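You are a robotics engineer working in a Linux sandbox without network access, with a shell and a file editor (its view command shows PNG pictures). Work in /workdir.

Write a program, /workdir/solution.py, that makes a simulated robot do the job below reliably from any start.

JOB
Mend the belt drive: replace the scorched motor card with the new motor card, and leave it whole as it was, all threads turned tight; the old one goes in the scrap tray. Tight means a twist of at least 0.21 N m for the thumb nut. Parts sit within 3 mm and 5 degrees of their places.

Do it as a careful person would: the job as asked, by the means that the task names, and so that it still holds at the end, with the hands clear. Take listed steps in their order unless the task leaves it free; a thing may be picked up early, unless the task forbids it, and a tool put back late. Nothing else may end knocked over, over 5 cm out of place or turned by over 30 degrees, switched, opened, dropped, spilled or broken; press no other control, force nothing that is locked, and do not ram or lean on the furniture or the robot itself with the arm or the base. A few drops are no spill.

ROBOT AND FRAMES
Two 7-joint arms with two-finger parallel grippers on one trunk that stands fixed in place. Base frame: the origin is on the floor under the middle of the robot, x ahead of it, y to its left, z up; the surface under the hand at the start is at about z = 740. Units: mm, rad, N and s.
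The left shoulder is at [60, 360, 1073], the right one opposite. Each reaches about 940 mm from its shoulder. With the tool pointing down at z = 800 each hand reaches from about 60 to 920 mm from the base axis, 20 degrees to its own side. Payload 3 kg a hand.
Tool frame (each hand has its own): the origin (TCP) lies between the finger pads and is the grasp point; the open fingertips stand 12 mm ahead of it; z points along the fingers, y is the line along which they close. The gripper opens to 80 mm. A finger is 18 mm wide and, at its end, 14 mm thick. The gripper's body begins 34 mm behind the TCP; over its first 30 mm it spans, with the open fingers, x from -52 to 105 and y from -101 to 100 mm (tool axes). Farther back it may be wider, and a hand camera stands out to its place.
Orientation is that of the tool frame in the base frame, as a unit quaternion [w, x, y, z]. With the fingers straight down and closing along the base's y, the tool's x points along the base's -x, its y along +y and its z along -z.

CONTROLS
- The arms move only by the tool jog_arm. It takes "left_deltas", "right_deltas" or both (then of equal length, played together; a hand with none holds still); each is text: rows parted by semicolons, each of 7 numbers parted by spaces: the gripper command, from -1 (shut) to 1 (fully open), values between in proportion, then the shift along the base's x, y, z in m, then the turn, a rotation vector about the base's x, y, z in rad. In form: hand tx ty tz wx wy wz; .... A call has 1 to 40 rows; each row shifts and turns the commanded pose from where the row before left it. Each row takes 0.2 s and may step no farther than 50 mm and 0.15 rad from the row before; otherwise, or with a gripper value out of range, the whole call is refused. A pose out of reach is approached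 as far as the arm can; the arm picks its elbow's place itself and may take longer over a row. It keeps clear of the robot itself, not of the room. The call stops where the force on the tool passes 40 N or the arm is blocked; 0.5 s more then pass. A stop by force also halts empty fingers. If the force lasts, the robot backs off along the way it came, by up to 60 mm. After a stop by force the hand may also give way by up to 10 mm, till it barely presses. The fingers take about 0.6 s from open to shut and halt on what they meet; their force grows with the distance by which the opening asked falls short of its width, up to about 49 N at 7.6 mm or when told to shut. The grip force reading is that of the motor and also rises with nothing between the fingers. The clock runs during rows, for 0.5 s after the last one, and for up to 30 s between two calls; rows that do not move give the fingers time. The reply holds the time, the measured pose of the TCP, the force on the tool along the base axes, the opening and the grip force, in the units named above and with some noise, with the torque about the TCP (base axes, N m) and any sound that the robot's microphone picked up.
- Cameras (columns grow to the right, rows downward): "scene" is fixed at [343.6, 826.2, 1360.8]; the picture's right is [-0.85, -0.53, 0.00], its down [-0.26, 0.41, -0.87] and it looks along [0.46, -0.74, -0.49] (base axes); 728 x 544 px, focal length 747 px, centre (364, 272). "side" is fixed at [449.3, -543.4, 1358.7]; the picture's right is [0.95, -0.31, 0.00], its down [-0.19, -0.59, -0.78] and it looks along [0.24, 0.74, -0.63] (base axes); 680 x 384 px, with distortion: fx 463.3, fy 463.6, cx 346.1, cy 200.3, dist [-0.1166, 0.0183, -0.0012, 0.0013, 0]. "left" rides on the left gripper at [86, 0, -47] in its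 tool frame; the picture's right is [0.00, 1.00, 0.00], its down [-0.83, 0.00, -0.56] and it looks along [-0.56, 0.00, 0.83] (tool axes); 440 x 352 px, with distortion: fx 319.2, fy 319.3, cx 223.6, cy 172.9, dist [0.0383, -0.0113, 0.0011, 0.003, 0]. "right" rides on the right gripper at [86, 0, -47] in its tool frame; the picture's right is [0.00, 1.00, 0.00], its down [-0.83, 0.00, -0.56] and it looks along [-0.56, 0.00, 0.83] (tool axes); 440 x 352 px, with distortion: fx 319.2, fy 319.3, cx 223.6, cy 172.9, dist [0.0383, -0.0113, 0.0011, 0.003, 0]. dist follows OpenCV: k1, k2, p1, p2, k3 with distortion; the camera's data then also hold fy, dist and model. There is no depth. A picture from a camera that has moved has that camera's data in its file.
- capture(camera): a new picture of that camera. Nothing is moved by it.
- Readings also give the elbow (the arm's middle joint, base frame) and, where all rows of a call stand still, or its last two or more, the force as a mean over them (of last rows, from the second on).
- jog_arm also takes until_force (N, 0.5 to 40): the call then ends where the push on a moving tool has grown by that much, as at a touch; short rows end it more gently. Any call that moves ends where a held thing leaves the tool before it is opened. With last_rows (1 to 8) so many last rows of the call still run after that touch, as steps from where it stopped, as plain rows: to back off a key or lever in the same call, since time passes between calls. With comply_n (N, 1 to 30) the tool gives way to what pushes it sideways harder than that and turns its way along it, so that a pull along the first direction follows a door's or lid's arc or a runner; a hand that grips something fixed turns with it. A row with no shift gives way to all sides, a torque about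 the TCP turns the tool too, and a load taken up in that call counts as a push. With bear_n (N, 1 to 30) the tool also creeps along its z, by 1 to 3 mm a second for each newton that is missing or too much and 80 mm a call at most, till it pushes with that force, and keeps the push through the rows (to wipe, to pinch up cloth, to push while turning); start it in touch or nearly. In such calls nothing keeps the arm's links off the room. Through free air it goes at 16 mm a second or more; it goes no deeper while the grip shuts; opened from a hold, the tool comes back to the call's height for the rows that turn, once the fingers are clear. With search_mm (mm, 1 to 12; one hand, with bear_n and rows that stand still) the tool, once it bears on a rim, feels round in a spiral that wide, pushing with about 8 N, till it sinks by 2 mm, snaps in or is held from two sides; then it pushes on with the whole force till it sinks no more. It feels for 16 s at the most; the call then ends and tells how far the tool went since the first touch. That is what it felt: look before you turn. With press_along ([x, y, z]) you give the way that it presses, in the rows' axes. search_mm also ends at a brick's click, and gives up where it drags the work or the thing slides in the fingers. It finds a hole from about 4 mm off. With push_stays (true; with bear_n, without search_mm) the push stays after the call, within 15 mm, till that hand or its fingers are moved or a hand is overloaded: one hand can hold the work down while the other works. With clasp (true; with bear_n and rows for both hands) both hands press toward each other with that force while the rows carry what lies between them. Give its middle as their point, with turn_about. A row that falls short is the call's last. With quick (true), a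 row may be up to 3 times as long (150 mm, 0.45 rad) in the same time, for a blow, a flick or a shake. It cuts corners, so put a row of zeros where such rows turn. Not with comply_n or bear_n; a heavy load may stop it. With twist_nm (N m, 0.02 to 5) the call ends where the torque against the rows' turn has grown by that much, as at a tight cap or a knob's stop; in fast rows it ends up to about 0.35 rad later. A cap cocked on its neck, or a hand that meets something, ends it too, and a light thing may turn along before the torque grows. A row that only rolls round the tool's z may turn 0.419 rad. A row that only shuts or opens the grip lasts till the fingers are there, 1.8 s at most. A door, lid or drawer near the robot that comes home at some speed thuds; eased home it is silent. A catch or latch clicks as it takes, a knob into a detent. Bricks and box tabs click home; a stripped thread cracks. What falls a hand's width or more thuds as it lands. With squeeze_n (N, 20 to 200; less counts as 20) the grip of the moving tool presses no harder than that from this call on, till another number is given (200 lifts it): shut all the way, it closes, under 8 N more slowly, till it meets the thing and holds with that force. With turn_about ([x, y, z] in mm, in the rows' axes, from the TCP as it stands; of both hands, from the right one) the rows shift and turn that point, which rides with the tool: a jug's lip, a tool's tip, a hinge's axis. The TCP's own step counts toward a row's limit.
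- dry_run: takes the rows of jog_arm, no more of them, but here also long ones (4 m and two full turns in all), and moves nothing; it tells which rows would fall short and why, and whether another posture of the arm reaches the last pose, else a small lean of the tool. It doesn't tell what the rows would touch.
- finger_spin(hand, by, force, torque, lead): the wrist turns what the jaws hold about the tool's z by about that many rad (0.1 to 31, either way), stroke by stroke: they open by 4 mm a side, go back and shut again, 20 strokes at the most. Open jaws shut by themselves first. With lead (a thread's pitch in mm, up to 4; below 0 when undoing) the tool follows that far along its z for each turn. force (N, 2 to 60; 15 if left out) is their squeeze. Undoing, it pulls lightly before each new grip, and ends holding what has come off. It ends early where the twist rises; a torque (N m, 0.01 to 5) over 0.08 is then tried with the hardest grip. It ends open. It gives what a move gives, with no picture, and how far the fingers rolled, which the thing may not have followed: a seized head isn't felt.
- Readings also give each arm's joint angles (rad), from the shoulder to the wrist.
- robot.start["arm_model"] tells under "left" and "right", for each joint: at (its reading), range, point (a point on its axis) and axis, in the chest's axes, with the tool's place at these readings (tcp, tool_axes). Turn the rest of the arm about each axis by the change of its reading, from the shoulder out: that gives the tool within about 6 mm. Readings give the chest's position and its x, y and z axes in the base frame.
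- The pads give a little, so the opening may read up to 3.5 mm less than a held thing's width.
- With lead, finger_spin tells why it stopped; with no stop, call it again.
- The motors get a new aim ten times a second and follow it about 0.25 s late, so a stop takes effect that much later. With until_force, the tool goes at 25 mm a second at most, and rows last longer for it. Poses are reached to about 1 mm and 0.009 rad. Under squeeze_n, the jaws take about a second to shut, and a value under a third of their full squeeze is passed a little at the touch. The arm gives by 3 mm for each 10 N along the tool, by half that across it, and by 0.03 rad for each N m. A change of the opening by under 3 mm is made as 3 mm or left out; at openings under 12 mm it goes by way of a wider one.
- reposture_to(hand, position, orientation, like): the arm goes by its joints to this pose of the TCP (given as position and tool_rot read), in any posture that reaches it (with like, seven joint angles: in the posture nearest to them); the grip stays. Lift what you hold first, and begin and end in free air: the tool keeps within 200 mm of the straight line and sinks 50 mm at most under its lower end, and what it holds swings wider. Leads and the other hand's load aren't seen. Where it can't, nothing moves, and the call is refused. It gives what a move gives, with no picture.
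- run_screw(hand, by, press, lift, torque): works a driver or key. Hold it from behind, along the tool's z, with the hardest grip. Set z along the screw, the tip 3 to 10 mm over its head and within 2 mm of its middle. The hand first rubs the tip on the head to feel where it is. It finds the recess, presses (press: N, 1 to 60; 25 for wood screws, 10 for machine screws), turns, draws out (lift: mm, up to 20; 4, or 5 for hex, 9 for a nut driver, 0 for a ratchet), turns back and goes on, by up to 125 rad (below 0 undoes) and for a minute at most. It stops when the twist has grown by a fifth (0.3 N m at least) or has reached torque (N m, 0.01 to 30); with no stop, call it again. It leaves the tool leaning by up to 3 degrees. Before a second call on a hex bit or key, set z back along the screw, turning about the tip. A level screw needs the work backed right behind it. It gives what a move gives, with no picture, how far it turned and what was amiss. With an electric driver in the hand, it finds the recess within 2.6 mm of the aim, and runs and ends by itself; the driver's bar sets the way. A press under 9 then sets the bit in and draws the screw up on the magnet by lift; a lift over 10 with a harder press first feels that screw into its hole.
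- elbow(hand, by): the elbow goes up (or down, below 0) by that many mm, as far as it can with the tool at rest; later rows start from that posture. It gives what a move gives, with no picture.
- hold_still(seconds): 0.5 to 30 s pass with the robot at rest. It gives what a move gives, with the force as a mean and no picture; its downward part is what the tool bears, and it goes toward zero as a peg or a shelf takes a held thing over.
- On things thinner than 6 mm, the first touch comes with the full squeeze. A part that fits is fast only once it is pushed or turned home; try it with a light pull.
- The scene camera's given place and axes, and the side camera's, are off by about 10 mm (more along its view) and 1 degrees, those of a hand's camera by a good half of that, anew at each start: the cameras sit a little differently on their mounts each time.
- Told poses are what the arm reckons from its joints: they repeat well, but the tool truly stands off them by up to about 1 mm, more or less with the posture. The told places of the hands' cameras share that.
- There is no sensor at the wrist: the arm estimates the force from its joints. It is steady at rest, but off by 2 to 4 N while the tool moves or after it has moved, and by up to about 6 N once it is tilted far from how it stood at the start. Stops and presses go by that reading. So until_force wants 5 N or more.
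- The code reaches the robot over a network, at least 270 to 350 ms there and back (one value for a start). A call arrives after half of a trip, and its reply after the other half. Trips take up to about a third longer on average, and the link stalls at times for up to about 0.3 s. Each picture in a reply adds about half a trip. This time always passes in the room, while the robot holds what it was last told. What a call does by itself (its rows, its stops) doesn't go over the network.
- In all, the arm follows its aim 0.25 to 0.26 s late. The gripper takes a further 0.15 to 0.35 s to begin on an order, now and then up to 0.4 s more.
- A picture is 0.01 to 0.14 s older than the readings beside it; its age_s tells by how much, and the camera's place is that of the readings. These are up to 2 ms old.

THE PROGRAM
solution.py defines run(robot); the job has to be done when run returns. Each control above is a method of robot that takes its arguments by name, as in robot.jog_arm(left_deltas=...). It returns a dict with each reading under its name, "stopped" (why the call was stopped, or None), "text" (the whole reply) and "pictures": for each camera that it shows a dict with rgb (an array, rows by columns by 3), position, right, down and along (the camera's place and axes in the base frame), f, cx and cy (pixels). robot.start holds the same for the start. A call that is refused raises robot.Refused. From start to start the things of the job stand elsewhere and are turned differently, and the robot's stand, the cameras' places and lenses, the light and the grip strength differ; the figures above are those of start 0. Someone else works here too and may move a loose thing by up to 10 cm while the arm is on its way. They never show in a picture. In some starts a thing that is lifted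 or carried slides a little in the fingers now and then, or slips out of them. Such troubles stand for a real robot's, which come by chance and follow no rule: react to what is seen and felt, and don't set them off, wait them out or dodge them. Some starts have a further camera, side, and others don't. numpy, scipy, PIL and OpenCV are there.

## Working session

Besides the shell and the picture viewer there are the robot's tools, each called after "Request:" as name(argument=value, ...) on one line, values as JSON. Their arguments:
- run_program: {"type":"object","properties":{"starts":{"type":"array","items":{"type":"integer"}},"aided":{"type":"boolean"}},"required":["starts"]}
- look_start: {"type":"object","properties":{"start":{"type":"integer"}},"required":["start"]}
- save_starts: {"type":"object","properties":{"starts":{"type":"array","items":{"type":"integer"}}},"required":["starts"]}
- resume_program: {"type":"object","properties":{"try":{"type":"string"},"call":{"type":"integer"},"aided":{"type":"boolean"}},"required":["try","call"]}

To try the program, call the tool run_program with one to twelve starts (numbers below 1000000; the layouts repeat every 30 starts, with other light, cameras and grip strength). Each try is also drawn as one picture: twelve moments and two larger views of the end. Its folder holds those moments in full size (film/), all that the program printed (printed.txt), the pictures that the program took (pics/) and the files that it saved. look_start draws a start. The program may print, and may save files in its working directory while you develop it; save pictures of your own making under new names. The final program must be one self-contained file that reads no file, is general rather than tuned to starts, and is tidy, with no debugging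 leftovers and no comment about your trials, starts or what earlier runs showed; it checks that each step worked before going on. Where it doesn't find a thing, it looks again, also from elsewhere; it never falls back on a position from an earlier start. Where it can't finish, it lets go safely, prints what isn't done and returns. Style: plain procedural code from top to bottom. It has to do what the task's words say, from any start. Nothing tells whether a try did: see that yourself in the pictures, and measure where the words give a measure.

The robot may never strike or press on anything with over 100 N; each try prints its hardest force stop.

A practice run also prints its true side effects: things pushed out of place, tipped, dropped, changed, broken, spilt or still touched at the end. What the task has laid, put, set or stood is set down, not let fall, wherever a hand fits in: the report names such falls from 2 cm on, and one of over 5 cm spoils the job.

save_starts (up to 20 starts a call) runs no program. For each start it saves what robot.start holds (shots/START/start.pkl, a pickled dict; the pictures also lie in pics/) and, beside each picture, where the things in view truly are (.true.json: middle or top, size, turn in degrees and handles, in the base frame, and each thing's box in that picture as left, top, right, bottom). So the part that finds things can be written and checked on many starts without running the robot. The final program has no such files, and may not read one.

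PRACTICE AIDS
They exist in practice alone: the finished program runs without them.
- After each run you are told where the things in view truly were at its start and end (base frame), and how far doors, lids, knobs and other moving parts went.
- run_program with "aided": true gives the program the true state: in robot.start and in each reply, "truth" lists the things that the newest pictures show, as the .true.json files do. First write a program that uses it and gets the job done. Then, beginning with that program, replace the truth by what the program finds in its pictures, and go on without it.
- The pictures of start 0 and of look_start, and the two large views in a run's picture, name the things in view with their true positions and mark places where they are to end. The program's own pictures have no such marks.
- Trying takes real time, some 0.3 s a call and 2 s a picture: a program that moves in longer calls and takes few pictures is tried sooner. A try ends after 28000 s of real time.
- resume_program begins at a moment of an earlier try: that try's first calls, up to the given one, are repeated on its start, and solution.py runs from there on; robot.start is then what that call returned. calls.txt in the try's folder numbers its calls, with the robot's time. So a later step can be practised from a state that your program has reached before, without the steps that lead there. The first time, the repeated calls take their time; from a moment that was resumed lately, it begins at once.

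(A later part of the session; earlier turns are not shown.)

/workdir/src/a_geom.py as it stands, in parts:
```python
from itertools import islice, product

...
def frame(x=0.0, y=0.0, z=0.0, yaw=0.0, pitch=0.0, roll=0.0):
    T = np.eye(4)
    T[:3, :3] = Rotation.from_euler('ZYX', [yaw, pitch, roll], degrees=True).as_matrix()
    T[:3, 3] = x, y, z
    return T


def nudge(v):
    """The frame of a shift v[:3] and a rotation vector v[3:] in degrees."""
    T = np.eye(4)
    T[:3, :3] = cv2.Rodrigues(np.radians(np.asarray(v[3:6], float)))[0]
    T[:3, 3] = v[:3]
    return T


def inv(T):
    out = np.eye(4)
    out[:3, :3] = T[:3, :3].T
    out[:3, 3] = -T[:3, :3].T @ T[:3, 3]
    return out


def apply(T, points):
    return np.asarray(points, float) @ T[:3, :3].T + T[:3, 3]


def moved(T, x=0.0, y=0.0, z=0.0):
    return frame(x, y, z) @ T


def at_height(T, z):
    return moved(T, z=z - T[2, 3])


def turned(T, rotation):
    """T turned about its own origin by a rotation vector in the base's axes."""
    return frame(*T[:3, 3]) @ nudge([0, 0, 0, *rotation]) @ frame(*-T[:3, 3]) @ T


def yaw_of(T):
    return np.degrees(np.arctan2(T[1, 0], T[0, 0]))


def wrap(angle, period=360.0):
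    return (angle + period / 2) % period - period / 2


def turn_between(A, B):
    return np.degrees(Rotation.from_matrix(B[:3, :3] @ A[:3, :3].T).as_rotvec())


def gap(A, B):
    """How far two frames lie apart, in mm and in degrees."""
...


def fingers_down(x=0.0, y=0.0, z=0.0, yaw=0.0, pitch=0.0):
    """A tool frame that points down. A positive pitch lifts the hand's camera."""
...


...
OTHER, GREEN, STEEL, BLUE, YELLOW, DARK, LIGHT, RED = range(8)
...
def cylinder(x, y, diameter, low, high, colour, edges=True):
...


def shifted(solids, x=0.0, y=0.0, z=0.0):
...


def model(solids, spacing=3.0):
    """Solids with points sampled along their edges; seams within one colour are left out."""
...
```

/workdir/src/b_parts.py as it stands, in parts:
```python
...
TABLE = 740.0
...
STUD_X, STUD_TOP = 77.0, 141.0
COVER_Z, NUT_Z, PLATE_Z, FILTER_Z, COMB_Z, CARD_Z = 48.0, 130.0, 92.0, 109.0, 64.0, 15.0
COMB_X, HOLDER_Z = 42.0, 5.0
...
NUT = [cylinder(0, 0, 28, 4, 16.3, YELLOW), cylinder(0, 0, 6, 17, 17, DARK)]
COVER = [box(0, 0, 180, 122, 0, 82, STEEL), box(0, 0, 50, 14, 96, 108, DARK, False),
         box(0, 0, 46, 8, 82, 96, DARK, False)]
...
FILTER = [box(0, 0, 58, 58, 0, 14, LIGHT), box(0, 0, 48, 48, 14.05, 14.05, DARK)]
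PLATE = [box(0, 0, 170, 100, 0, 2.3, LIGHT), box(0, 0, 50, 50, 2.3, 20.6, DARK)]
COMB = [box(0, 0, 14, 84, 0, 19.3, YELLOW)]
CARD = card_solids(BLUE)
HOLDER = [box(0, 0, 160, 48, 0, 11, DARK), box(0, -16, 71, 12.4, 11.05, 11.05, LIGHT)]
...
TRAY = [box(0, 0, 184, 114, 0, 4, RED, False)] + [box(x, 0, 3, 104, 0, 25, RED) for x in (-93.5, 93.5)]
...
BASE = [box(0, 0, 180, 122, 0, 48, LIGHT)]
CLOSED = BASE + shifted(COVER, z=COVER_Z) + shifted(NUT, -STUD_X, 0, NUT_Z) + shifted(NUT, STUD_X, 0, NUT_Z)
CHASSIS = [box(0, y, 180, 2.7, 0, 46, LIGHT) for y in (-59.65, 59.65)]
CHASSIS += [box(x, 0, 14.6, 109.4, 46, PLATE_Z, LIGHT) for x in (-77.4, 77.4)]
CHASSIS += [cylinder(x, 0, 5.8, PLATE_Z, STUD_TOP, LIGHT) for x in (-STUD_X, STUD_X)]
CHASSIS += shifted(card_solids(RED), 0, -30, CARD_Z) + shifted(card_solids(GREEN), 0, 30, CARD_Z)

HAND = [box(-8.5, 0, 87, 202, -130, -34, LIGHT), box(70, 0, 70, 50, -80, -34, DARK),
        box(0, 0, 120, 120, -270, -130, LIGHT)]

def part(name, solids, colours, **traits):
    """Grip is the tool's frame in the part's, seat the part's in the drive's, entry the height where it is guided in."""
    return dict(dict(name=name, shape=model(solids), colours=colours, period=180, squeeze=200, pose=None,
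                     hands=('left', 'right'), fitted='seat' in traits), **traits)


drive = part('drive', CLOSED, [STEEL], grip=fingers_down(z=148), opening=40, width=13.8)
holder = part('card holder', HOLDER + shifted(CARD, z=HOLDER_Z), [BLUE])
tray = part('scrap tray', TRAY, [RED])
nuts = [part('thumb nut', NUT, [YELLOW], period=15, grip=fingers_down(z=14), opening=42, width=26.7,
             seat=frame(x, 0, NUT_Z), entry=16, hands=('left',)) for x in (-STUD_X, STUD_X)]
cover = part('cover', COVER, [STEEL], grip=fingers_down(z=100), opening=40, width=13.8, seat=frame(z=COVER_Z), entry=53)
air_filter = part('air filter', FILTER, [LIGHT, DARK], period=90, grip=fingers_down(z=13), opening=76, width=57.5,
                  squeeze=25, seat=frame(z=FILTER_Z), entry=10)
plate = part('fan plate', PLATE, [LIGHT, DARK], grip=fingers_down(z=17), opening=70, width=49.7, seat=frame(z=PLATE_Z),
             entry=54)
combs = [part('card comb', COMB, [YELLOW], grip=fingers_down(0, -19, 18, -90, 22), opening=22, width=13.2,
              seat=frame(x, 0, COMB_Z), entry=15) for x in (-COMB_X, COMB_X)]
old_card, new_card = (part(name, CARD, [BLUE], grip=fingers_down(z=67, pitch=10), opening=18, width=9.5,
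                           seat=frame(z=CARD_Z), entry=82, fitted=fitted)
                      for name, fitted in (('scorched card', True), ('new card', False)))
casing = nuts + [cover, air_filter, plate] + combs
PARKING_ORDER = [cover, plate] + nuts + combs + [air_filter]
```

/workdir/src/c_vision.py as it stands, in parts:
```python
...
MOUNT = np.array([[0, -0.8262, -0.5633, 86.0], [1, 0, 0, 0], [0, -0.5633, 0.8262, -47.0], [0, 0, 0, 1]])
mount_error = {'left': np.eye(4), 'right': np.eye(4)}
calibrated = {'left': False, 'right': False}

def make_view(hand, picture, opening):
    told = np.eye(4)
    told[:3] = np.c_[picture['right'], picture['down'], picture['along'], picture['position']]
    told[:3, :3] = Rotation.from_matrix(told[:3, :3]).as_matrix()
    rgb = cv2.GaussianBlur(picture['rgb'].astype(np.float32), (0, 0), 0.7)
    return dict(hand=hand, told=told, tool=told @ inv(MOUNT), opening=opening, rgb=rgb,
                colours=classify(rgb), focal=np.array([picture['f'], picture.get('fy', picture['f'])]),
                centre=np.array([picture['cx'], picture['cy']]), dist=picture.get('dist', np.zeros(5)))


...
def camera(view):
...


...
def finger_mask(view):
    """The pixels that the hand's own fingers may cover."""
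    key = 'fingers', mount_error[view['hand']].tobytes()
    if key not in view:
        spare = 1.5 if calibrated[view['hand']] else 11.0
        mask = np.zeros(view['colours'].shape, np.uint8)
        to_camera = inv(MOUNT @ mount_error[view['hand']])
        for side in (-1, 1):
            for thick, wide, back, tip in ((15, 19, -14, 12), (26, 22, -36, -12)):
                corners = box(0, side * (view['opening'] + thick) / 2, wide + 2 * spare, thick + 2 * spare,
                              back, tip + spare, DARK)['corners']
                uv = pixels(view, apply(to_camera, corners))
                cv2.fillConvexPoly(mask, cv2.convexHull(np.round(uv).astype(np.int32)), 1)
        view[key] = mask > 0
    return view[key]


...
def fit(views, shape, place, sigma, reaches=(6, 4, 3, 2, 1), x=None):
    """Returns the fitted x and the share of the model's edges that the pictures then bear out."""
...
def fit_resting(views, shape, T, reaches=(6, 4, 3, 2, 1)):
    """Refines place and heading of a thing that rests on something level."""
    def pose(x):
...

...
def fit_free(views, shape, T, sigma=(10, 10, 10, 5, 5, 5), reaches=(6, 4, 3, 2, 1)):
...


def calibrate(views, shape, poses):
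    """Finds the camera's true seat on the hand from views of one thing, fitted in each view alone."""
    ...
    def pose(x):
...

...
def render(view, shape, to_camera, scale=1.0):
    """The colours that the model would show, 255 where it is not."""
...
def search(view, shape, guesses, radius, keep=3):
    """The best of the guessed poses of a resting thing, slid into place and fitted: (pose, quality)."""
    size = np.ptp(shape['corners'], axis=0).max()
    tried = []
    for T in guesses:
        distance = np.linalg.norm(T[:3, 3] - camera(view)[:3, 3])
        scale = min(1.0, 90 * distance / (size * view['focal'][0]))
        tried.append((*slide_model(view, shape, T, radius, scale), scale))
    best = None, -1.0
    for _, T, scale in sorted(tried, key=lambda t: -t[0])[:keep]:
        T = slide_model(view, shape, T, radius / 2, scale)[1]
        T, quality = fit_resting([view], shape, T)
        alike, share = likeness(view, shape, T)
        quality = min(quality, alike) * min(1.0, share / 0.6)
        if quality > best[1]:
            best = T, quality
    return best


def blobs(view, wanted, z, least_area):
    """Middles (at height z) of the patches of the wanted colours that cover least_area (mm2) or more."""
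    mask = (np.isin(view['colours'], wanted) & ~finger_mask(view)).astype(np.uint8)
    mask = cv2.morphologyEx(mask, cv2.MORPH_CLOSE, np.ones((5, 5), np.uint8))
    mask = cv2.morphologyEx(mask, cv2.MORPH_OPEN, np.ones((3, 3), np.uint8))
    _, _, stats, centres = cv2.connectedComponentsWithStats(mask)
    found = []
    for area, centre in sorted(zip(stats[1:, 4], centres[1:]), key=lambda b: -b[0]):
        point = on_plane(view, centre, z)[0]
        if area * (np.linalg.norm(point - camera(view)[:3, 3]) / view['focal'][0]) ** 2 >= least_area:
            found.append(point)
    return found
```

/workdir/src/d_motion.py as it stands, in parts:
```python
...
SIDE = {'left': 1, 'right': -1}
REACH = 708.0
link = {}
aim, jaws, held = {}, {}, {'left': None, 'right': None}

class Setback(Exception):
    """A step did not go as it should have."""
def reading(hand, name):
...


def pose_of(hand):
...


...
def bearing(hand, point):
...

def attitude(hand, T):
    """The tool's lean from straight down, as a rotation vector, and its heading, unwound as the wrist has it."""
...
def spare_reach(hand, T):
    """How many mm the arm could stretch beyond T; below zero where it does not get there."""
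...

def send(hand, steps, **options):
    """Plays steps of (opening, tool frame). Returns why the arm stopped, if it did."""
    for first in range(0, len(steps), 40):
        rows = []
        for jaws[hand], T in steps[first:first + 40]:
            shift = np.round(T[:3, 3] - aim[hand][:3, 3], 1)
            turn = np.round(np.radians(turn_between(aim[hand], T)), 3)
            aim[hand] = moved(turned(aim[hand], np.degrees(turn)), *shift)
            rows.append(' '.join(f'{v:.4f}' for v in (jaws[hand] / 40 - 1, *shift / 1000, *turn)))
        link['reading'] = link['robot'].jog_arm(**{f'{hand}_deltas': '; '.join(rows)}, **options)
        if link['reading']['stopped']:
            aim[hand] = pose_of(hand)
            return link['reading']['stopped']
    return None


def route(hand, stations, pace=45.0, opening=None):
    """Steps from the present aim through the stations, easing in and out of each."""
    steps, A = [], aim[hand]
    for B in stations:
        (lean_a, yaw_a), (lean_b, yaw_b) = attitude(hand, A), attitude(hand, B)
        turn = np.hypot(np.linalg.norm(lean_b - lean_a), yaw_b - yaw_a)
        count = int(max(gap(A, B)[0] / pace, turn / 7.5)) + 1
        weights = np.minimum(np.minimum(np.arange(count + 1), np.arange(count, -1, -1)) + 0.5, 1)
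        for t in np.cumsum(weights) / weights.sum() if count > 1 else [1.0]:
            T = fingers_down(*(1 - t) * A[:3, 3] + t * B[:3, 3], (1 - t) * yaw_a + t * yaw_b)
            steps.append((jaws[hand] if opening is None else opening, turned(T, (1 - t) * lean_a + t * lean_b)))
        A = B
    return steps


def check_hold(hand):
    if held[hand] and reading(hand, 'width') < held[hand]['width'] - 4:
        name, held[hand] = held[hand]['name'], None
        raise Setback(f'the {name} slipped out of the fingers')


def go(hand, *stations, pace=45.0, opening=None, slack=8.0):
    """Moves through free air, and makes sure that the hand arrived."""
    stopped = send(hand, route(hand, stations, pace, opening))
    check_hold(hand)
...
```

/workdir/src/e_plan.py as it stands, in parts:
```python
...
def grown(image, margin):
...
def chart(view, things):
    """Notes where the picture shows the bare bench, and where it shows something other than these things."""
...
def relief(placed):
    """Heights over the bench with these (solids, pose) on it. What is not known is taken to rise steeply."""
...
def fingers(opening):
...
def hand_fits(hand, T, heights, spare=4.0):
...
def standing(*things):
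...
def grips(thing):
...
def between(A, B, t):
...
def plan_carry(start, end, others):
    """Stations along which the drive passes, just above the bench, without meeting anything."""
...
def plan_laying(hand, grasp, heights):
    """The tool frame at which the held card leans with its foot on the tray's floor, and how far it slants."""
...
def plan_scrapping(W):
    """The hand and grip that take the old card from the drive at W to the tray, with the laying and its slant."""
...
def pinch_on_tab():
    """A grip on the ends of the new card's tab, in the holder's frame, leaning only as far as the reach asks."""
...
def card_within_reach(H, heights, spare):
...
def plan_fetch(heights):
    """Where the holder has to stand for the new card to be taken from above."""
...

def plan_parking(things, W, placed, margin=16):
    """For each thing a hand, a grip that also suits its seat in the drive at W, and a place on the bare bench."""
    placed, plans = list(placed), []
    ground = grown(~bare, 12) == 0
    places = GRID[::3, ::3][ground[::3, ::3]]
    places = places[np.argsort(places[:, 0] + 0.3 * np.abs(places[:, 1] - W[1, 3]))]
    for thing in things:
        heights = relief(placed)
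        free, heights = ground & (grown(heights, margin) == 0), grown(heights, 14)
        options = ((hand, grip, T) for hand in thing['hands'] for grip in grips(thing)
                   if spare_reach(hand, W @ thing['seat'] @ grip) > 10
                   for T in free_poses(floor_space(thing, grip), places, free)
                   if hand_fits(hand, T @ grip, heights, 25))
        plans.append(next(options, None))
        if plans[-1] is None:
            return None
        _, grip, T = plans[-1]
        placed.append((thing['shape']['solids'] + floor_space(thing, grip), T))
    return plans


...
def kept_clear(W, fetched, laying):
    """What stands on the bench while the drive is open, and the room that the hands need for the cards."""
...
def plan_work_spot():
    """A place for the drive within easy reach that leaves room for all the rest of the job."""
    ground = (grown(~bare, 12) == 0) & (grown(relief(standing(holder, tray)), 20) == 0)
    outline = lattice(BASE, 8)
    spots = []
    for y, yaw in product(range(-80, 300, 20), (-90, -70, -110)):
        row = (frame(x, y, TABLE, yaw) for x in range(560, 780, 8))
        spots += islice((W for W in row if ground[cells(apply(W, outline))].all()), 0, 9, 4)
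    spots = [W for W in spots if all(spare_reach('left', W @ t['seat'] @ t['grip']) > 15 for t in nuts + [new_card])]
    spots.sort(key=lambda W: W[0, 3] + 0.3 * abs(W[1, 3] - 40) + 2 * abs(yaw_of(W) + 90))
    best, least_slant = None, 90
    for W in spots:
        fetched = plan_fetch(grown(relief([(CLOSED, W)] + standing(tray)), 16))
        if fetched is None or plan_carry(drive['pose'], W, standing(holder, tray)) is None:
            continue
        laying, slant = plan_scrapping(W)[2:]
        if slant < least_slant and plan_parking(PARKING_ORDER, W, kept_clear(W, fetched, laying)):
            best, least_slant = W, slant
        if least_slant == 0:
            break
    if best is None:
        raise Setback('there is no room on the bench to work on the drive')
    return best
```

```bash
cd /workdir; python - <<'E'
p='src/b_parts.py'; s=open(p).read()
a=s.index('def part(')
s=s[:a]+'''def part(name, solids, colours, **traits):
    """Grip is the tool's frame in the part's, seat the part's in the drive's. From entry down it is guided in."""
    return dict(dict(name=name, shape=model(solids), colours=colours, period=180, squeeze=200, pose=None, on=None,
                     hands=('left', 'right'), rests=0.0), **traits)


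drive = part('drive', CLOSED, [STEEL], grip=fingers_down(z=148), opening=40, width=13.8)
holder = part('card holder', HOLDER + shifted(CARD, z=HOLDER_Z), [BLUE])
tray = part('scrap tray', TRAY, [RED])
nuts = [part('thumb nut', NUT, [YELLOW], period=15, grip=fingers_down(z=14), opening=42, width=26.7,
             on=drive, seat=frame(x, 0, NUT_Z), entry=15, rests=6.0, hands=('left',)) for x in (-STUD_X, STUD_X)]
cover = part('cover', COVER, [STEEL], grip=fingers_down(z=100), opening=40, width=13.8,
             on=drive, seat=frame(z=COVER_Z), entry=53)
air_filter = part('air filter', FILTER, [LIGHT, DARK], period=90, grip=fingers_down(z=13), opening=76, width=57.5,
                  squeeze=25, on=drive, seat=frame(z=FILTER_Z), entry=10)
plate = part('fan plate', PLATE, [LIGHT, DARK], grip=fingers_down(z=17), opening=70, width=49.7,
             on=drive, seat=frame(z=PLATE_Z), entry=54)
combs = [part('card comb', COMB, [YELLOW], grip=fingers_down(0, -19, 18, -90, 22), opening=22, width=13.2,
              on=drive, seat=frame(x, 0, COMB_Z), entry=15) for x in (-COMB_X, COMB_X)]
old_card, new_card = (part(name, CARD, [BLUE], grip=fingers_down(z=67, pitch=10), opening=20, width=9.5,
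                           on=on, seat=frame(z=CARD_Z), entry=82, rests=3.3)
                      for name, on in (('scorched card', drive), ('new card', holder)))
CASING = nuts + [cover, air_filter, plate] + combs
PARKING_ORDER = [cover, plate] + nuts + combs + [air_filter]
THINGS = CASING + [old_card, new_card, drive, holder, tray]


def rest_on(thing, carrier):
    """Notes that the thing is now in the drive, in the holder or (None) on its own, and how these look for it."""
    thing['on'] = carrier
    closed = cover['on'] is drive
    solids = BASE + STUDS if closed else CHASSIS + STUDS
    for t in nuts + [cover] if closed else THINGS:
        if t['on'] is drive:
            solids = solids + shifted(t['shape']['solids'], *t['seat'][:3, 3])
    drive['shape'] = model(solids)
    stocked = new_card['on'] is holder
    holder.update(shape=model(HOLDER + shifted(CARD, z=HOLDER_Z) * stocked), colours=[BLUE if stocked else DARK])


def whereabouts(thing):
    if thing['on'] is None:
        return thing['pose']
    return thing['on']['pose'] @ (thing['seat'] if thing['on'] is drive else frame(z=HOLDER_Z))


'''
s=s.replace("CHASSIS += [cylinder(x, 0, 5.8, PLATE_Z, STUD_TOP, LIGHT) for x in (-STUD_X, STUD_X)]\n","")
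s=s.replace("HAND = [","STUDS = [cylinder(x, 0, 5.8, PLATE_Z, STUD_TOP, LIGHT) for x in (-STUD_X, STUD_X)]\nHAND = [")
open(p,'w').write(s)

p='src/e_plan.py'; s=open(p).read()
s=s.replace("if least_slant == 0:","if least_slant <= 8:")
s=s.replace('''def plan_parking(''','''def plan_push(home, heights):
    """Tool frames between which the open fingertips push the empty holder as near to home as the arm reaches."""
    H, pushes = holder['pose'], []
    leans = [(90, -lean) for lean in (0, 12, 22)] + [(-90, lean) for lean in (12, 22, 32)]
    for skew, (yaw, pitch) in product((0, 8, -8), leans):
        sine, cosine = abs(np.sin(np.radians(pitch))), np.cos(np.radians(pitch))
        pusher = frame(yaw=skew) @ fingers_down(0, -24 - 12 * sine - 9 * cosine, 2.5 + 12 * cosine + 9 * sine, yaw, pitch)
        start = H @ frame(y=-16) @ pusher
        for share in np.arange(1, 0.15, -0.05):
            end = between(H, home, share) @ pusher
            if hand_fits('left', start, heights) and hand_fits('left', end, heights):
                pushes.append((share, start, end))
                break
    return max(pushes, key=lambda push: push[0], default=(0, None, None))[1:]


def plan_parking(''')
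open(p,'w').write(s)

p='src/c_vision.py'; s=open(p).read()
s=s.replace("def make_view(hand, picture, opening):","def make_view(hand, picture, opening, load=None):")
s=s.replace("opening=opening, rgb=rgb,","opening=opening, load=load, rgb=rgb,")
s=s.replace('''"""The pixels that the hand's own fingers may cover."""''','''"""The pixels that the hand's own fingers, and the load between them, may cover."""''')
s=s.replace('''        view[key] = mask > 0
''','''        if view['load']:
            load = render(view, view['load']['thing']['shape'], to_camera @ view['load']['grasp']) < 255
            mask |= cv2.dilate(load.astype(np.uint8), np.ones((15, 15), np.uint8))
        view[key] = mask > 0
''')
s=s.replace("quality = min(quality, alike) * min(1.0, share / 0.6)","quality = min(quality, alike) * min(1.0, share / 0.3)")
s=s.replace('''def blobs(view, wanted, z, least_area):
    """Middles (at height z) of the patches of the wanted colours that cover least_area (mm2) or more."""''','''def blobs(view, wanted, z, least_area, most_area=np.inf):
    """Middles (at height z) of the patches of the wanted colours whose area (mm2) lies in these bounds."""''')
s=s.replace("if area * (np.linalg.norm(point - camera(view)[:3, 3]) / view['focal'][0]) ** 2 >= least_area:","if least_area < area * (np.linalg.norm(point - camera(view)[:3, 3]) / view['focal'][0]) ** 2 < most_area:")
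open(p,'w').write(s)

p='src/d_motion.py'; s=open(p).read()
s=s.replace("aim, jaws, held = {}, {}, {'left': None, 'right': None}","jaws = {'left': 80, 'right': 80}\nheld = {'left': None, 'right': None}")
s=s.replace("REACH = 708.0\n","REACH = 708.0\nCLEAR_HEIGHT = 905.0\n")
a=s.index('def send')
s=s[:a]+'''def send(hand, steps, **options):
    """Plays steps of (opening, tool frame) from the present pose. Returns why the arm stopped, if it did."""
    aim = pose_of(hand)
    for first in range(0, len(steps), 40):
        rows = []
        for jaws[hand], T in steps[first:first + 40]:
            shift = np.round(T[:3, 3] - aim[:3, 3], 1)
            turn = np.round(np.radians(turn_between(aim, T)), 3)
            aim = moved(turned(aim, np.degrees(turn)), *shift)
            rows.append(' '.join(f'{v:.4f}' for v in (jaws[hand] / 40 - 1, *shift / 1000, *turn)))
        link['reading'] = link['robot'].jog_arm(**{f'{hand}_deltas': '; '.join(rows)}, **options)
        if link['reading']['stopped']:
            return link['reading']['stopped']
    return None


def route(hand, stations, pace=45.0, opening=None):
    """Steps from the present pose through the stations, easing in and out of each."""
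    steps, A = [], pose_of(hand)
    for B in stations:
        (lean_a, yaw_a), (lean_b, yaw_b) = attitude(hand, A), attitude(hand, B)
        turn = np.hypot(np.linalg.norm(lean_b - lean_a), yaw_b - yaw_a)
        count = int(max(gap(A, B)[0] / pace, turn / min(pace / 3, 7.5))) + 1
        weights = np.minimum(np.minimum(np.arange(count + 1), np.arange(count, -1, -1)) + 0.5, 1)
        for t in np.cumsum(weights) / weights.sum() if count > 1 else [1.0]:
            T = fingers_down(*(1 - t) * A[:3, 3] + t * B[:3, 3], (1 - t) * yaw_a + t * yaw_b)
            steps.append((jaws[hand] if opening is None else opening, turned(T, (1 - t) * lean_a + t * lean_b)))
        A = B
    return steps


def check_hold(hand):
    if held[hand] and reading(hand, 'width') < held[hand]['thing']['width'] - 4:
        thing, grasp, held[hand] = held[hand]['thing'], held[hand]['grasp'], None
        T = pose_of(hand) @ grasp
        thing['pose'] = frame(T[0, 3], T[1, 3], TABLE, yaw_of(T))
        raise Setback(f"the {thing['name']} slipped out of the fingers")


def go(hand, *stations, pace=45.0, opening=None, slack=10.0):
    """Moves through free air, and makes sure that the hand arrived."""
    stopped = send(hand, route(hand, stations, pace, opening))
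    check_hold(hand)
    if stopped:
        raise Setback(f'the {hand} arm was stopped on its way')
    here = pose_of(hand)
    if gap(here, stations[-1])[0] > slack or gap(here, stations[-1])[1] > 5:
        send(hand, route(hand, [moved(here, *(here - stations[-1])[:3, 3])]))
        raise Setback(f'the {hand} arm fell short')


def clear_height(hand, T):
    """The height at which the hand, held as in T, and its load pass over everything on the bench."""
    points = [[0, 0, 25]] + [c for s in HAND for c in s['corners']]
    if held[hand]:
        points += list(apply(held[hand]['grasp'], held[hand]['thing']['shape']['corners']))
    return CLEAR_HEIGHT + T[2, 3] - apply(T, points)[:, 2].min()


def idle_pose(hand):
    return fingers_down(400, 520 * SIDE[hand], 1100)


def travel(hand, T, opening=None):
    """Up to a height that clears the work, across, and down to T; the other hand makes way first."""
    other = 'left' if hand == 'right' else 'right'
    if gap(T, idle_pose(hand))[0] > 1 and gap(pose_of(other), idle_pose(other))[0] > 30:
        travel(other, idle_pose(other))
    here, pace = pose_of(hand), 35 if held[hand] else 45
    if np.linalg.norm((T - here)[:2, 3]) < 12 and gap(here, T)[1] < 10:
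        return go(hand, T, pace=pace, opening=opening)
    height = max(clear_height(hand, here), clear_height(hand, T))
    if here[2, 3] < height - 3 and opening not in (None, jaws[hand]):
        go(hand, at_height(here, height))
    stations = [at_height(S, height) for S in (pose_of(hand), T) if S[2, 3] < height - 3]
    return go(hand, *stations, T, pace=pace, opening=opening)


def settle(hand, T, pace=25.0):
    """Steers the measured pose onto T."""
    for _ in range(4):
        go(hand, T, pace=pace)
        if np.linalg.norm((pose_of(hand) - T)[:2, 3]) < 0.35 and gap(pose_of(hand), T)[1] < 0.35:
            break


def feel(hand, rise, force=6.0, pace=5.0):
    """Moves slowly up or down until something pushes back. Tells whether something did."""
    stopped = send(hand, route(hand, [moved(pose_of(hand), z=rise)], pace), until_force=force)
    check_hold(hand)
    return bool(stopped)


def set_jaws(hand, opening, **options):
    send(hand, [(opening, pose_of(hand))], **options)
    return reading(hand, 'width')


def roll_steps(start, opening, angle, rise=0.0, most=23.0):
    """Steps that roll the tool by the angle, anticlockwise seen from above."""
    count = int(abs(angle) / most) + 1
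    return [(opening, moved(start @ frame(yaw=-angle * t), z=rise * t)) for t in np.arange(1, count + 1) / count]


def wrist_angle(hand):
    return np.degrees(reading(hand, 'joint angles')[6])


def photograph(hand, mask_load=True):
    picture = link['robot'].capture(camera=hand)['pictures'][hand]
    return make_view(hand, picture, reading(hand, 'width'), held[hand] if mask_load else None)


def view_from(hand, T):
    travel(hand, T, None if held[hand] else 80)
    return photograph(hand)


def viewpoint(hand, point, distance, turn=0.0):
    """A tool frame from which the camera looks at the point, leaning outward as far as the reach asks."""
    side = bearing(hand, point)
    for farther, lean in product((0, 60, 120, 200), range(0, 50, 5)):
        T = frame(yaw=side) @ frame(pitch=-lean) @ fingers_down(yaw=turn, pitch=10)
        T = moved(T, *(point - apply(T @ MOUNT, [0, 0, distance + farther])))
        if spare_reach(hand, T) > 8 and T[2, 3] > clear_height(hand, T) - 30:
            return T
    raise Setback(f'the {hand} hand cannot look there')


'''
open(p,'w').write(s)
E
cat > src/f_handle.py <<'E'
# ---------------------------------------------------------------- finding things

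SURE = 0.45
SURVEY = [('right', fingers_down(470, -200, 1150)), ('left', fingers_down(470, 520, 1150)),
          ('left', fingers_down(680, 330, 1130, 0, 15)), ('left', fingers_down(470, 150, 1150))]
SECOND_SURVEY = [('left', fingers_down(620, 0, 1150, 0, 10)), ('left', fingers_down(640, 560, 1130, -20, 10)),
                 ('right', fingers_down(640, -120, 1130, 20, 10)), ('right', fingers_down(560, -420, 1130, 0, 5))]


def middle_of(thing):
    corners = thing['shape']['corners']
    return apply(whereabouts(thing), (corners.min(0) + corners.max(0)) / 2)


def recognise(view, thing):
    """Looks for the thing close to where it is believed to be, and notes its exact pose."""
    T, quality = search(view, thing['shape'], [thing['pose']], 10)
    if quality > SURE:
        thing['pose'] = T
    return quality > SURE


def seek(views, thing):
    """Looks for the thing anywhere in the pictures. Labels are taken to face the robot."""
    size = np.ptp(thing['shape']['corners'], axis=0)
    heading = -90 if thing['pose'] is None else yaw_of(thing['pose'])
    twins = [whereabouts(t) for t in THINGS if t is not thing and t['name'] == thing['name']]
    best, best_quality = None, SURE - 0.1
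    for view in views:
        for point in blobs(view, thing['colours'], TABLE + size[2] / 2, 0.2 * size[0] * size[1], 3 * size @ size)[:5]:
            guesses = [frame(*point[:2], TABLE, heading + a) for a in range(0, thing['period'], 15)]
            T, quality = search(view, thing['shape'], guesses, 40)
            if quality > best_quality and all(np.linalg.norm((T - S)[:2, 3]) > 15 for S in twins):
                best, best_quality = T, quality
    if best is not None:
        thing['pose'] = frame(*best[:3, 3], heading + wrap(yaw_of(best) - heading, thing['period']))
    return best is not None


def find(hand, thing):
    """Looks for a thing that is not where it should be: first round there, then all over the bench."""
    nearby = [] if thing['pose'] is None else [(hand, viewpoint(hand, middle_of(thing), 340, a)) for a in (0, 60, -60)]
    for eye, T in nearby + SECOND_SURVEY + SURVEY:
        if seek([view_from(eye, T)], thing):
            return
    raise Setback(f"the {thing['name']} is not to be seen")


def inspect(hand, thing, station):
    """Measures the thing from the tool frame that station() gives, following it if it has moved."""
    for _ in range(4):
        before = thing['pose']
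        view = view_from(hand, station())
        if not recognise(view, thing):
            find(hand, thing)
        elif gap(before, thing['pose'])[0] < 14:
            return view
    raise Setback(f"the {thing['name']} cannot be made out")


def look_over(hand, thing, distance=270):
    return inspect(hand, thing, lambda: viewpoint(hand, middle_of(thing), distance))


def calibrate_camera(hand):
    """Finds the camera's true seat on the hand from three views of the closed drive."""
    for turns in ((0, 70, -70), (-35, 35, -100)):
        views, poses = [], []
        for turn in turns:
            view = view_from(hand, viewpoint(hand, middle_of(drive), 240, turn * SIDE[hand]))
            T, quality = fit_free([view], drive['shape'], search(view, drive['shape'], [drive['pose']], 30)[0])
            if quality > 0.7:
                views, poses = views + [view], poses + [T]
        if len(views) == 3:
            T, quality = calibrate(views, drive['shape'], poses)
            if quality > 0.8:
                drive['pose'], calibrated[hand] = at_height(T, TABLE), True
                return
        mount_error[hand] = np.eye(4)
        find(hand, drive)
    raise Setback(f'the {hand} camera could not be calibrated')


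# ---------------------------------------------------------------- picking and placing

GRASP_DOUBT = (4, 0.6, 2, 0.4, 4, 0.4)
OFFSETS = [(0, 0), (0, 0)] + [r * np.array([np.cos(a), np.sin(a)]) for r in (1.2, 2.4)
                              for a in np.radians([0, 180, 90, 270, 45, 225, 135, 315])]


def hover(hand, T):
    return at_height(T, max(T[2, 3] + 90, clear_height(hand, T) if T[2, 3] > TABLE + 60 else 0))


def reach_for(hand, thing, grip):
    """Brings the open fingers round the thing."""
    view = inspect(hand, thing['on'] or thing, lambda: hover(hand, whereabouts(thing) @ grip))
    T = whereabouts(thing)
    if thing['on']:
        closer, quality = fit_resting([view], thing['shape'], T, (2, 1.5, 1))
        T = closer if quality > 0.6 and gap(T, closer)[0] < 3 else T
    goal = frame(*T[:3, 3], yaw_of(whereabouts(thing))) @ grip
    go(hand, moved(goal, z=60), opening=thing['opening'])
    settle(hand, moved(goal, z=22))
    feel(hand, goal[2, 3] - pose_of(hand)[2, 3])
    if pose_of(hand)[2, 3] > goal[2, 3] + 4:
        raise Setback(f"the fingers did not get round the {thing['name']}")
    return T


def grasp(hand, thing, grip, T):
    """Shuts the fingers on the thing that stands at T."""
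    width = set_jaws(hand, 0, squeeze_n=thing['squeeze'])
    if abs(width - thing['width']) > 3:
        set_jaws(hand, thing['opening'])
        raise Setback(f"the fingers missed the {thing['name']}")
    x, _, z = (inv(pose_of(hand)) @ T - inv(grip))[:3, 3]
    slide = np.array([x, 0, z, 0, 0, 0])
    held[hand] = dict(thing=thing, grip=grip, slide=slide, grasp=nudge(slide) @ inv(grip))


def pick(hand, thing, grip):
    grasp(hand, thing, grip, reach_for(hand, thing, grip))
    if feel(hand, thing['entry'] if thing['on'] else 10, 22):
        let_go(hand)
        raise Setback(f"the {thing['name']} does not come away")
    rest_on(thing, None)


def measure_grasp(hand):
    """Sees how the load lies in the fingers."""
    hold, view = held[hand], photograph(hand, mask_load=False)

    def place(view, x):
        return inv(MOUNT @ mount_error[hand]) @ nudge(x) @ inv(hold['grip'])

    fits = [fit([view], hold['thing']['shape'], place, GRASP_DOUBT, reaches, hold['slide'])
            for reaches in ((2, 1.5, 1), (7, 5, 4, 3, 2, 1))]
    slide, quality = fits[fits[1][1] > fits[0][1] + 0.05]
    if quality > SURE:
        hold.update(slide=slide, grasp=nudge(slide) @ inv(hold['grip']))


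def lower(hand, target, entry=10.0, rests=0.0, offsets=OFFSETS[:2]):
    """Lowers the load onto the target, feeling round for its way in where it is caught too high."""
    hold = held[hand]
    goal = target @ inv(hold['grasp'])
    travel(hand, at_height(goal, clear_height(hand, goal)))
    for offset in offsets:
        measure_grasp(hand)
        goal = target @ frame(*offset) @ inv(hold['grasp'])
        settle(hand, moved(goal, z=entry))
        feel(hand, goal[2, 3] + rests - 2 - pose_of(hand)[2, 3])
        if pose_of(hand)[2, 3] < goal[2, 3] + rests + 2.5:
            return
        go(hand, moved(goal, z=entry), pace=10)
    raise Setback(f"the {hold['thing']['name']} does not go down into its place")


def let_go(hand):
    """Opens the fingers where they are and lifts them clear."""
    hold, held[hand] = held[hand], None
    T = pose_of(hand) @ hold['grasp']
    hold['thing']['pose'] = frame(T[0, 3], T[1, 3], TABLE, yaw_of(T))
    set_jaws(hand, hold['thing']['opening'], squeeze_n=200)
    go(hand, moved(pose_of(hand), z=40), pace=15)


def draw_back():
    """After a setback, lifts both hands straight up until they are clear."""
    for hand in SIDE:
        here = pose_of(hand)
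        if held[hand] and held[hand]['thing'] is drive:
            set_drive_down(hand)
        elif here[2, 3] < clear_height(hand, here) - 5:
            feel(hand, clear_height(hand, here) - here[2, 3], 25)


def persist(step, *arguments):
    """Runs a step, and again after each setback."""
    for attempts_left in range(4, -1, -1):
        try:
            return step(*arguments)
        except (Setback, link['robot'].Refused) as trouble:
            if not attempts_left:
                raise
            print(f'Trying again: {trouble}.')
            with suppress(Setback):
                draw_back()


E
sed -i 's/^from itertools import islice, product/from contextlib import suppress\nfrom itertools import islice, product/' src/a_geom.py
cat > src/g_job.py <<'E'
# ---------------------------------------------------------------- the steps of the job

STROKE = 298.0
WRIST_MIDDLE = -45.0
THREAD_PITCH = 1.0


def survey():
    views = [view_from(hand, T) for hand, T in SURVEY]
    for thing in (drive, holder, tray):
        if not seek(views, thing):
            find('left', thing)
    hand = 'left' if spare_reach('left', drive['pose'] @ drive['grip']) > 5 else 'right'
    calibrate_camera(hand)
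    for thing in (holder, tray):
        seek(views, thing)
    for view in views:
        chart(view, (drive, holder, tray))


def set_drive_down(hand):
    feel(hand, -32, 22, pace=2)
    let_go(hand)


def carry_drive(end):
    """Carries the closed drive by its handle, just above the bench."""
    def spare(choice):
        return min(spare_reach(choice[0], T @ choice[1]) for T in (drive['pose'], end))

    if gap(drive['pose'], end)[0] < 15 and gap(drive['pose'], end)[1] < 5:
        return
    hand, grip = max(product(SIDE, grips(drive)), key=lambda choice: min(spare(choice), 10))
    if not calibrated[hand]:
        calibrate_camera(hand)
    start = reach_for(hand, drive, grip)
    drive.setdefault('home', start)
    stations = plan_carry(start, end, standing(holder, tray))
    if stations is None:
        raise Setback('there is no free way for the drive')
    grasp(hand, drive, grip, start)
    rest_height = pose_of(hand)[2, 3]
    for _ in range(4):
        if pose_of(hand)[2, 3] < rest_height + 5:
            go(hand, at_height(pose_of(hand), rest_height + 11), pace=3, slack=20)
    for T in stations:
        go(hand, at_height(T @ grip, rest_height + 8), pace=10, slack=15)
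    set_drive_down(hand)
    look_over(hand, drive, 240)
    if gap(drive['pose'], end)[0] > 15:
        raise Setback('the drive is not where it was to stand')


def fetch_holder():
    """Draws the holder nearer by the new card's tab, if the card cannot be taken from above where it stands."""
    look_over('left', holder)
    holder.setdefault('home', holder['pose'])
    target = plan_fetch(grown(relief(standing(*on_bench(holder))), 12))
    if target is None:
        raise Setback('the new card is out of reach')
    if target is holder['pose']:
        return
    pinch = pinch_on_tab()
    goal = holder['pose'] @ pinch
    travel('left', moved(goal, z=30), 54)
    settle('left', moved(goal, z=20))
    feel('left', goal[2, 3] - pose_of('left')[2, 3])
    width = set_jaws('left', 0, squeeze_n=200)
    if 28 < width < 35:
        go('left', target @ pinch, pace=6)
        holder['pose'] = target
    set_jaws('left', 54)
    go('left', moved(pose_of('left'), z=30), pace=10)
    look_over('left', holder)
    if not card_within_reach(holder['pose'], grown(relief(standing(*on_bench(holder))), 12), 4):
        raise Setback('the card holder did not come near enough')


def return_holder():
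    for _ in range(3):
        if gap(holder['pose'], holder['home'])[0] < 25:
            return
        look_over('left', holder)
        start, end = plan_push(holder['home'], grown(relief(standing(drive, tray)), 10))
        if start is None:
            break
        travel('left', moved(start, z=25), 80)
        if feel('left', start[2, 3] - pose_of('left')[2, 3]):
            go('left', moved(pose_of('left'), z=2))
        send('left', route('left', [at_height(end, pose_of('left')[2, 3])], 5), until_force=15)
        go('left', moved(pose_of('left'), *(start - end)[:2, 3] * 0.1, 30), pace=10)
        look_over('left', holder)
    if gap(holder['pose'], holder['home'])[0] > 45:
        raise Setback('the card holder is not back in its place')


def on_bench(but=None):
    return [t for t in THINGS if t['on'] is None and t is not but and t is not old_card]


def allot_parking():
    placed = kept_clear(drive['pose'], holder['pose'], plan_scrapping(drive['pose'])[2])
    for margin in (32, 16, 10):
        plans = plan_parking(PARKING_ORDER, drive['pose'], placed, margin)
        if plans:
            for thing, plan in zip(PARKING_ORDER, plans):
                thing['parking'] = plan
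            return
    raise Setback('there is no room on the bench for the parts')


def wind_back(hand, nut, to_angle):
    """Opens the fingers round the nut and rolls the wrist to that angle."""
    here = pose_of(hand)
    steps = [(nut['opening'], here)] + roll_steps(here, nut['opening'], to_angle - wrist_angle(hand))
    if send(hand, steps):
        raise Setback('the fingers caught on the nut')


def stroke(hand, nut, angle, squeeze, **options):
    """Shuts the fingers on the nut and turns it, following the thread."""
    here = pose_of(hand)
    steps = [(0, here)] + roll_steps(here, 0, angle, THREAD_PITCH * angle / 360, options.pop('most', 23))
    stopped = send(hand, steps, squeeze_n=squeeze, **options)
    if abs(reading(hand, 'width') - nut['width']) > 3:
        raise Setback('the fingers lost the nut')
    return stopped


def undo_nut(hand, nut, grip):
    """Turns the nut until a light pull takes it off its stud."""
    T = reach_for(hand, nut, grip)
    for count in range(1, 14):
        wind_back(hand, nut, WRIST_MIDDLE - STROKE / 2)
        stroke(hand, nut, STROKE, 200)
        if count >= 8:
            before = pose_of(hand)
            if not feel(hand, 12, 8):
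                held[hand] = dict(thing=nut, grip=grip, slide=np.zeros(6), grasp=inv(grip))
                return rest_on(nut, None)
            go(hand, before)
    raise Setback('the thumb nut does not come off')


def tighten_nut(hand, nut):
    """Runs the nut down in a grip too light to harm the thread, then turns it against the twist."""
    for count in range(1, 14):
        wind_back(hand, nut, WRIST_MIDDLE + STROKE / 2)
        if count <= 8:
            stroke(hand, nut, -STROKE, 20)
        elif stroke(hand, nut, -60, 200, most=3, twist_nm=0.3):
            stroke(hand, nut, -6, 200, most=2)
            return
    raise Setback('the thumb nut does not come tight')


def park(thing):
    """Takes the part off the drive, or from wherever it has got to, and sets it on its place on the bench."""
    hand, grip, spot = thing['parking']
    if held[hand] is None:
        (undo_nut if thing['on'] is drive and thing['name'] == 'thumb nut' else pick)(hand, thing, grip)
    lower(hand, spot)
    let_go(hand)


def check_seated(hand, thing, grip):
    view = inspect(hand, drive, lambda: hover(hand, whereabouts(thing) @ grip))
    T, quality = fit_free([view], thing['shape'], whereabouts(thing), (3, 3, 3, 2, 2, 2), (3, 2, 1.5, 1))
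    return quality > SURE and gap(T, whereabouts(thing))[0] < 3


def bring_in(hand, thing, grip):
    """Measures the seat with an empty hand, then fetches the part and lowers it in."""
    if held[hand] is None:
        inspect(hand, drive, lambda: hover(hand, drive['pose'] @ thing['seat'] @ grip))
        pick(hand, thing, grip)
    lower(hand, drive['pose'] @ thing['seat'], thing['entry'], thing['rests'], OFFSETS)


def refit(thing):
    hand, grip, _ = thing['parking']
    if held[hand]:
        park(thing)
    if thing['on'] is None:
        bring_in(hand, thing, grip)
        if thing['name'] == 'thumb nut':
            stroke(hand, thing, WRIST_MIDDLE - STROKE / 2 - wrist_angle(hand), 200)
            held[hand] = None
            rest_on(thing, drive)
            tighten_nut(hand, thing)
            set_jaws(hand, thing['opening'])
            go(hand, moved(pose_of(hand), z=40), pace=15)
        else:
            let_go(hand)
            rest_on(thing, drive)
    check_seated(hand, thing, grip)


def scrap_old_card():
    """Pulls the old card, leans it into the tray and lets it sink onto the floor on the opening fingers."""
    hand, grip = plan_scrapping(drive['pose'])[:2]
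    if held[hand] is None:
        pick(hand, old_card, grip)
    look_over(hand, tray, 320)
    measure_grasp(hand)
    T = plan_laying(hand, held[hand]['grasp'], grown(relief(standing(*on_bench(tray))), 10))[0]
    if T is None:
        raise Setback('the scrap tray is out of reach')
    travel(hand, moved(T, z=30))
    feel(hand, T[2, 3] - 2 - pose_of(hand)[2, 3])
    if pose_of(hand)[2, 3] > T[2, 3] + 8:
        raise Setback('the scorched card does not reach the floor of the tray')
    held[hand], here = None, pose_of(hand)
    send(hand, [(opening, here) for opening in range(16, 81, 8)])
    go(hand, here @ frame(z=-30), pace=5)
    look_over(hand, tray)


def fit_new_card():
    """Lowers the new card onto its connector and presses it home with the shut fingertips."""
    if new_card['on'] is not drive:
        source = whereabouts(new_card)
        grip = max(grips(new_card), key=lambda g: min(spare_reach('left', T @ g)
                                                      for T in (source, drive['pose'] @ new_card['seat'])))
        bring_in('left', new_card, grip)
        let_go('left')
        rest_on(new_card, drive)
    home = whereabouts(new_card) @ fingers_down(z=84.4)
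    travel('left', moved(home, z=20), 0)
    for force in (22, 28):
        feel('left', home[2, 3] - 16 - pose_of('left')[2, 3], force, pace=2)
        if 'snap' in link['reading']['text'] or pose_of('left')[2, 3] < home[2, 3] + 1:
            go('left', moved(home, z=40), pace=15)
            check_seated('left', new_card, new_card['grip'])
            return
        go('left', moved(home, z=10), pace=15)
    raise Setback('the new card does not go home')


def set_up():
    carry_drive(plan_work_spot())
    for hand in SIDE:
        if not calibrated[hand]:
            calibrate_camera(hand)


def run(robot):
    link.update(robot=robot, reading=robot.start)
    steps = [('find the drive, the new card and the tray', survey),
             ('bring the drive within reach', set_up),
             ('bring the new card within reach', fetch_holder),
             ('find room for the parts', allot_parking)]
    steps += [(f"take off the {t['name']}", park, t) for t in CASING]
    steps += [('put the scorched card in the tray', scrap_old_card), ('fit the new card', fit_new_card)]
    steps += [(f"refit the {t['name']}", refit, t) for t in CASING[::-1]]
    steps += [('put the card holder back', return_holder), ('put the drive back', lambda: carry_drive(drive['home']))]
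    try:
        while steps:
            persist(*steps[0][1:])
            steps.pop(0)
    except (Setback, robot.Refused) as trouble:
        print(f'Giving up: {trouble}. Not done: ' + '; '.join(step[0] for step in steps) + '.')
    for hand in SIDE:
        travel(hand, idle_pose(hand))
E
cat > dev/wrap.py <<'E'


# ---- development wrapper (not part of the final program)
import pickle as _pk, time as _time, sys as _sys, traceback as _tb
np.set_printoptions(precision=2, suppress=True, linewidth=220)
_L = dict(n=0, t0=_time.time(), file=None, truth=[], calls=0, goal={}, t=0)
def _log(*a):
    if _L['file'] is None: _L['file'] = open('log.txt', 'w')
    print(*a, file=_L['file'], flush=True)
def _show(T):
    if T is None: return 'None'
    e = Rotation.from_matrix(T[:3, :3]).as_euler('ZYX', degrees=True)
    return '(%.1f %.1f %.1f|%.1f %.1f %.1f)' % (*T[:3, 3], *e)
def _who(k=2):
    f = _sys._getframe(k); out = []
    while f and len(out) < 5:
        if not f.f_code.co_name.startswith(('_', '<')) and f.f_code.co_name not in ('send', 'run', 'call', 'photograph', 'persist', 'view_from') and f.f_globals is globals(): out.append(f.f_code.co_name)
        f = f.f_back
    return '<'.join(out[:3])
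def _state():
    return dict(things=[dict({k: v for k, v in t.items() if k in ('pose', 'home', 'parking', 'name')}, on=t['on'] and t['on']['name']) for t in THINGS],
                mount=dict(mount_error), calibrated=dict(calibrated), jaws=dict(jaws),
                held={h: v and dict(v, thing=[t is v['thing'] for t in THINGS].index(True)) for h, v in held.items()})
class _Robot:
    def __init__(s, r): s.r = r; s.start = r.start; s.Refused = r.Refused
    def __getattr__(s, name):
        def call(**kw):
            try: r = getattr(s.r, name)(**kw)
            except s.Refused as e: _log('REFUSED', name, e, _who()); raise
            _L['calls'] += 1
            if name == 'capture':
                _L['n'] += 1; h = kw['camera']
                _pk.dump(dict(pic=r['pictures'][h], hand=h, truth=r.get('truth'), who=_who(), opening=link['reading'].get(h + '_width'), state=_state()), open('p%03d.pkl' % _L['n'], 'wb'))
                _L['truth'] = r.get('truth') or []
                _log('#%d PIC %d %s' % (_L['calls'], _L['n'], h), _who())
            elif 'time_s' in r:
                h = kw.get('hand') or ('left' if 'left_deltas' in kw else 'right')
                ex = [l[:150].replace('the force on the tool changed by as much as was asked', 'FORCE').replace("; the commanded pose now lies on the row's line", '') for l in r['text'].split('\n') if not l.startswith(('left_', 'right_', 'time_s', 'chest', 'stops so')) and 'joints allow' not in l]
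                link['reading'] = r; _L['t'] = r['time_s']
                P = pose_of(h); lean, yaw = attitude(h, P); G = _L['goal'].get(h, P)
                _log('#%d %.0f/%.0f %s %s' % (_L['calls'], r['time_s'], _time.time() - _L['t0'], h[0], _who()), r[h + '_position'], 'y%.0f l%.0f' % (yaw, np.linalg.norm(lean)),
                     'e %.1f %.1f %.1f|%.1f %.1f %.1f' % (*(P - G)[:3, 3], *turn_between(G, P)), 'F %.0f %.0f %.0f' % tuple(r[h + '_ft_force']), 'Tz', r[h + '_torque'][2], 'w', r[h + '_width'], r[h + '_finger_force'],
                     'j%.0f' % wrist_angle(h), ex or '')
            return r
        return call
def _truth(*names):
    for t in _L['truth']:
        if not names or any(n in t['name'] for n in names): _log('     TRUE', t['name'], t.get('centre', t.get('top')), t.get('yaw'), t.get('tilt'), t.get('foot_top_z'))
def _spy(name, after=None, before=None):
    f = globals()[name]
    def _g(*a, **k):
        if before: before(*a, **k)
        r = f(*a, **k)
        if after: after(r, *a, **k)
        return r
    _g.__name__ = name
    globals()[name] = _g
_TN = {'drive': 'chassis', 'card holder': 'holder', 'scrap tray': 'scrap', 'scorched card': 'scorched', 'new card': 'motor card', 'air filter': 'filter', 'fan plate': 'plate', 'card comb': 'comb', 'thumb nut': 'nut', 'cover': 'cover'}
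def _setgoal(hand, steps, **k): _L['goal'][hand] = steps[-1][1]
_spy('send', before=_setgoal)
def _fit_after(r, *a, **k): _L['fit'] = r; _L.setdefault('fits', []).append(r)
_spy('fit', _fit_after)
def _like_after(r, *a, **k): _L['like'] = r
_spy('likeness', _like_after)
def _rec(r, view, thing):
    _log('   recognise', thing['name'], r, _show(thing['pose']), 'edge %.2f like %.2f share %.2f' % (_L['fit'][1], *_L['like'])); _truth(_TN[thing['name']])
_spy('recognise', _rec)
_spy('seek', lambda r, v, t: _log('   seek', t['name'], r, _show(t['pose'])))
def _mg(r, hand):
    _log('   grasp', held[hand]['thing']['name'], held[hand]['slide'], ['%.2f' % f[1] for f in _L['fits'][-2:]], _show(pose_of(hand) @ held[hand]['grasp'])); _truth(_TN[held[hand]['thing']['name']])
_spy('measure_grasp', _mg)
_spy('grasp', lambda r, h, t, g, T: _log('   took', t['name'], _show(T), held[h]['slide']))
_spy('calibrate', lambda r, v, *a: _log('   calibrate', _show(mount_error[v[0]['hand']]), _show(r[0]), '%.2f' % r[1]))
def _cs(r, h, t, g): _log('   seated', t['name'], r, _L['fit'][0], '%.2f' % _L['fit'][1]); _truth(_TN[t['name']])
_spy('check_seated', _cs)
_spy('plan_work_spot', lambda r: _log('   work spot', _show(r)))
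def _step(step, *a):
    _L['step'] = _L.get('step', -1) + 1
    _log('==== STEP %d %s %s t=%.0f call=%d' % (_L['step'], step.__name__, a[0]['name'] if a and isinstance(a[0], dict) else '', _L['t'], _L['calls']))
    _pk.dump(dict(_state(), bare=bare, strange=strange, call=_L['calls']), open('state%02d.pkl' % _L['step'], 'wb'))
_spy('persist', before=_step)
_print = print
def print(*a, **k):
    _print(*a, **k)
    if 'file' not in k: _log('!!!!', *a)
_run = run
def run(robot):
    try: _run(_Robot(robot))
    except Exception: _log(_tb.format_exc()); raise
    finally: _print('sim %.0f real %.0f calls %d pics %d' % (_L['t'], _time.time() - _L['t0'], _L['calls'], _L['n']))
E
cat src/[a-g]_*.py dev/wrap.py > solution.py; python -c "
import time; t=time.time()
exec(open('solution.py').read()); print(time.time()-t); t=time.time(); rest_on(cover,None); print(time.time()-t)"; python -m pyflakes solution.py 2>&1 | head
```

```text
0.8054635524749756
0.11035799980163574
python3.13: No module named pyflakes
```

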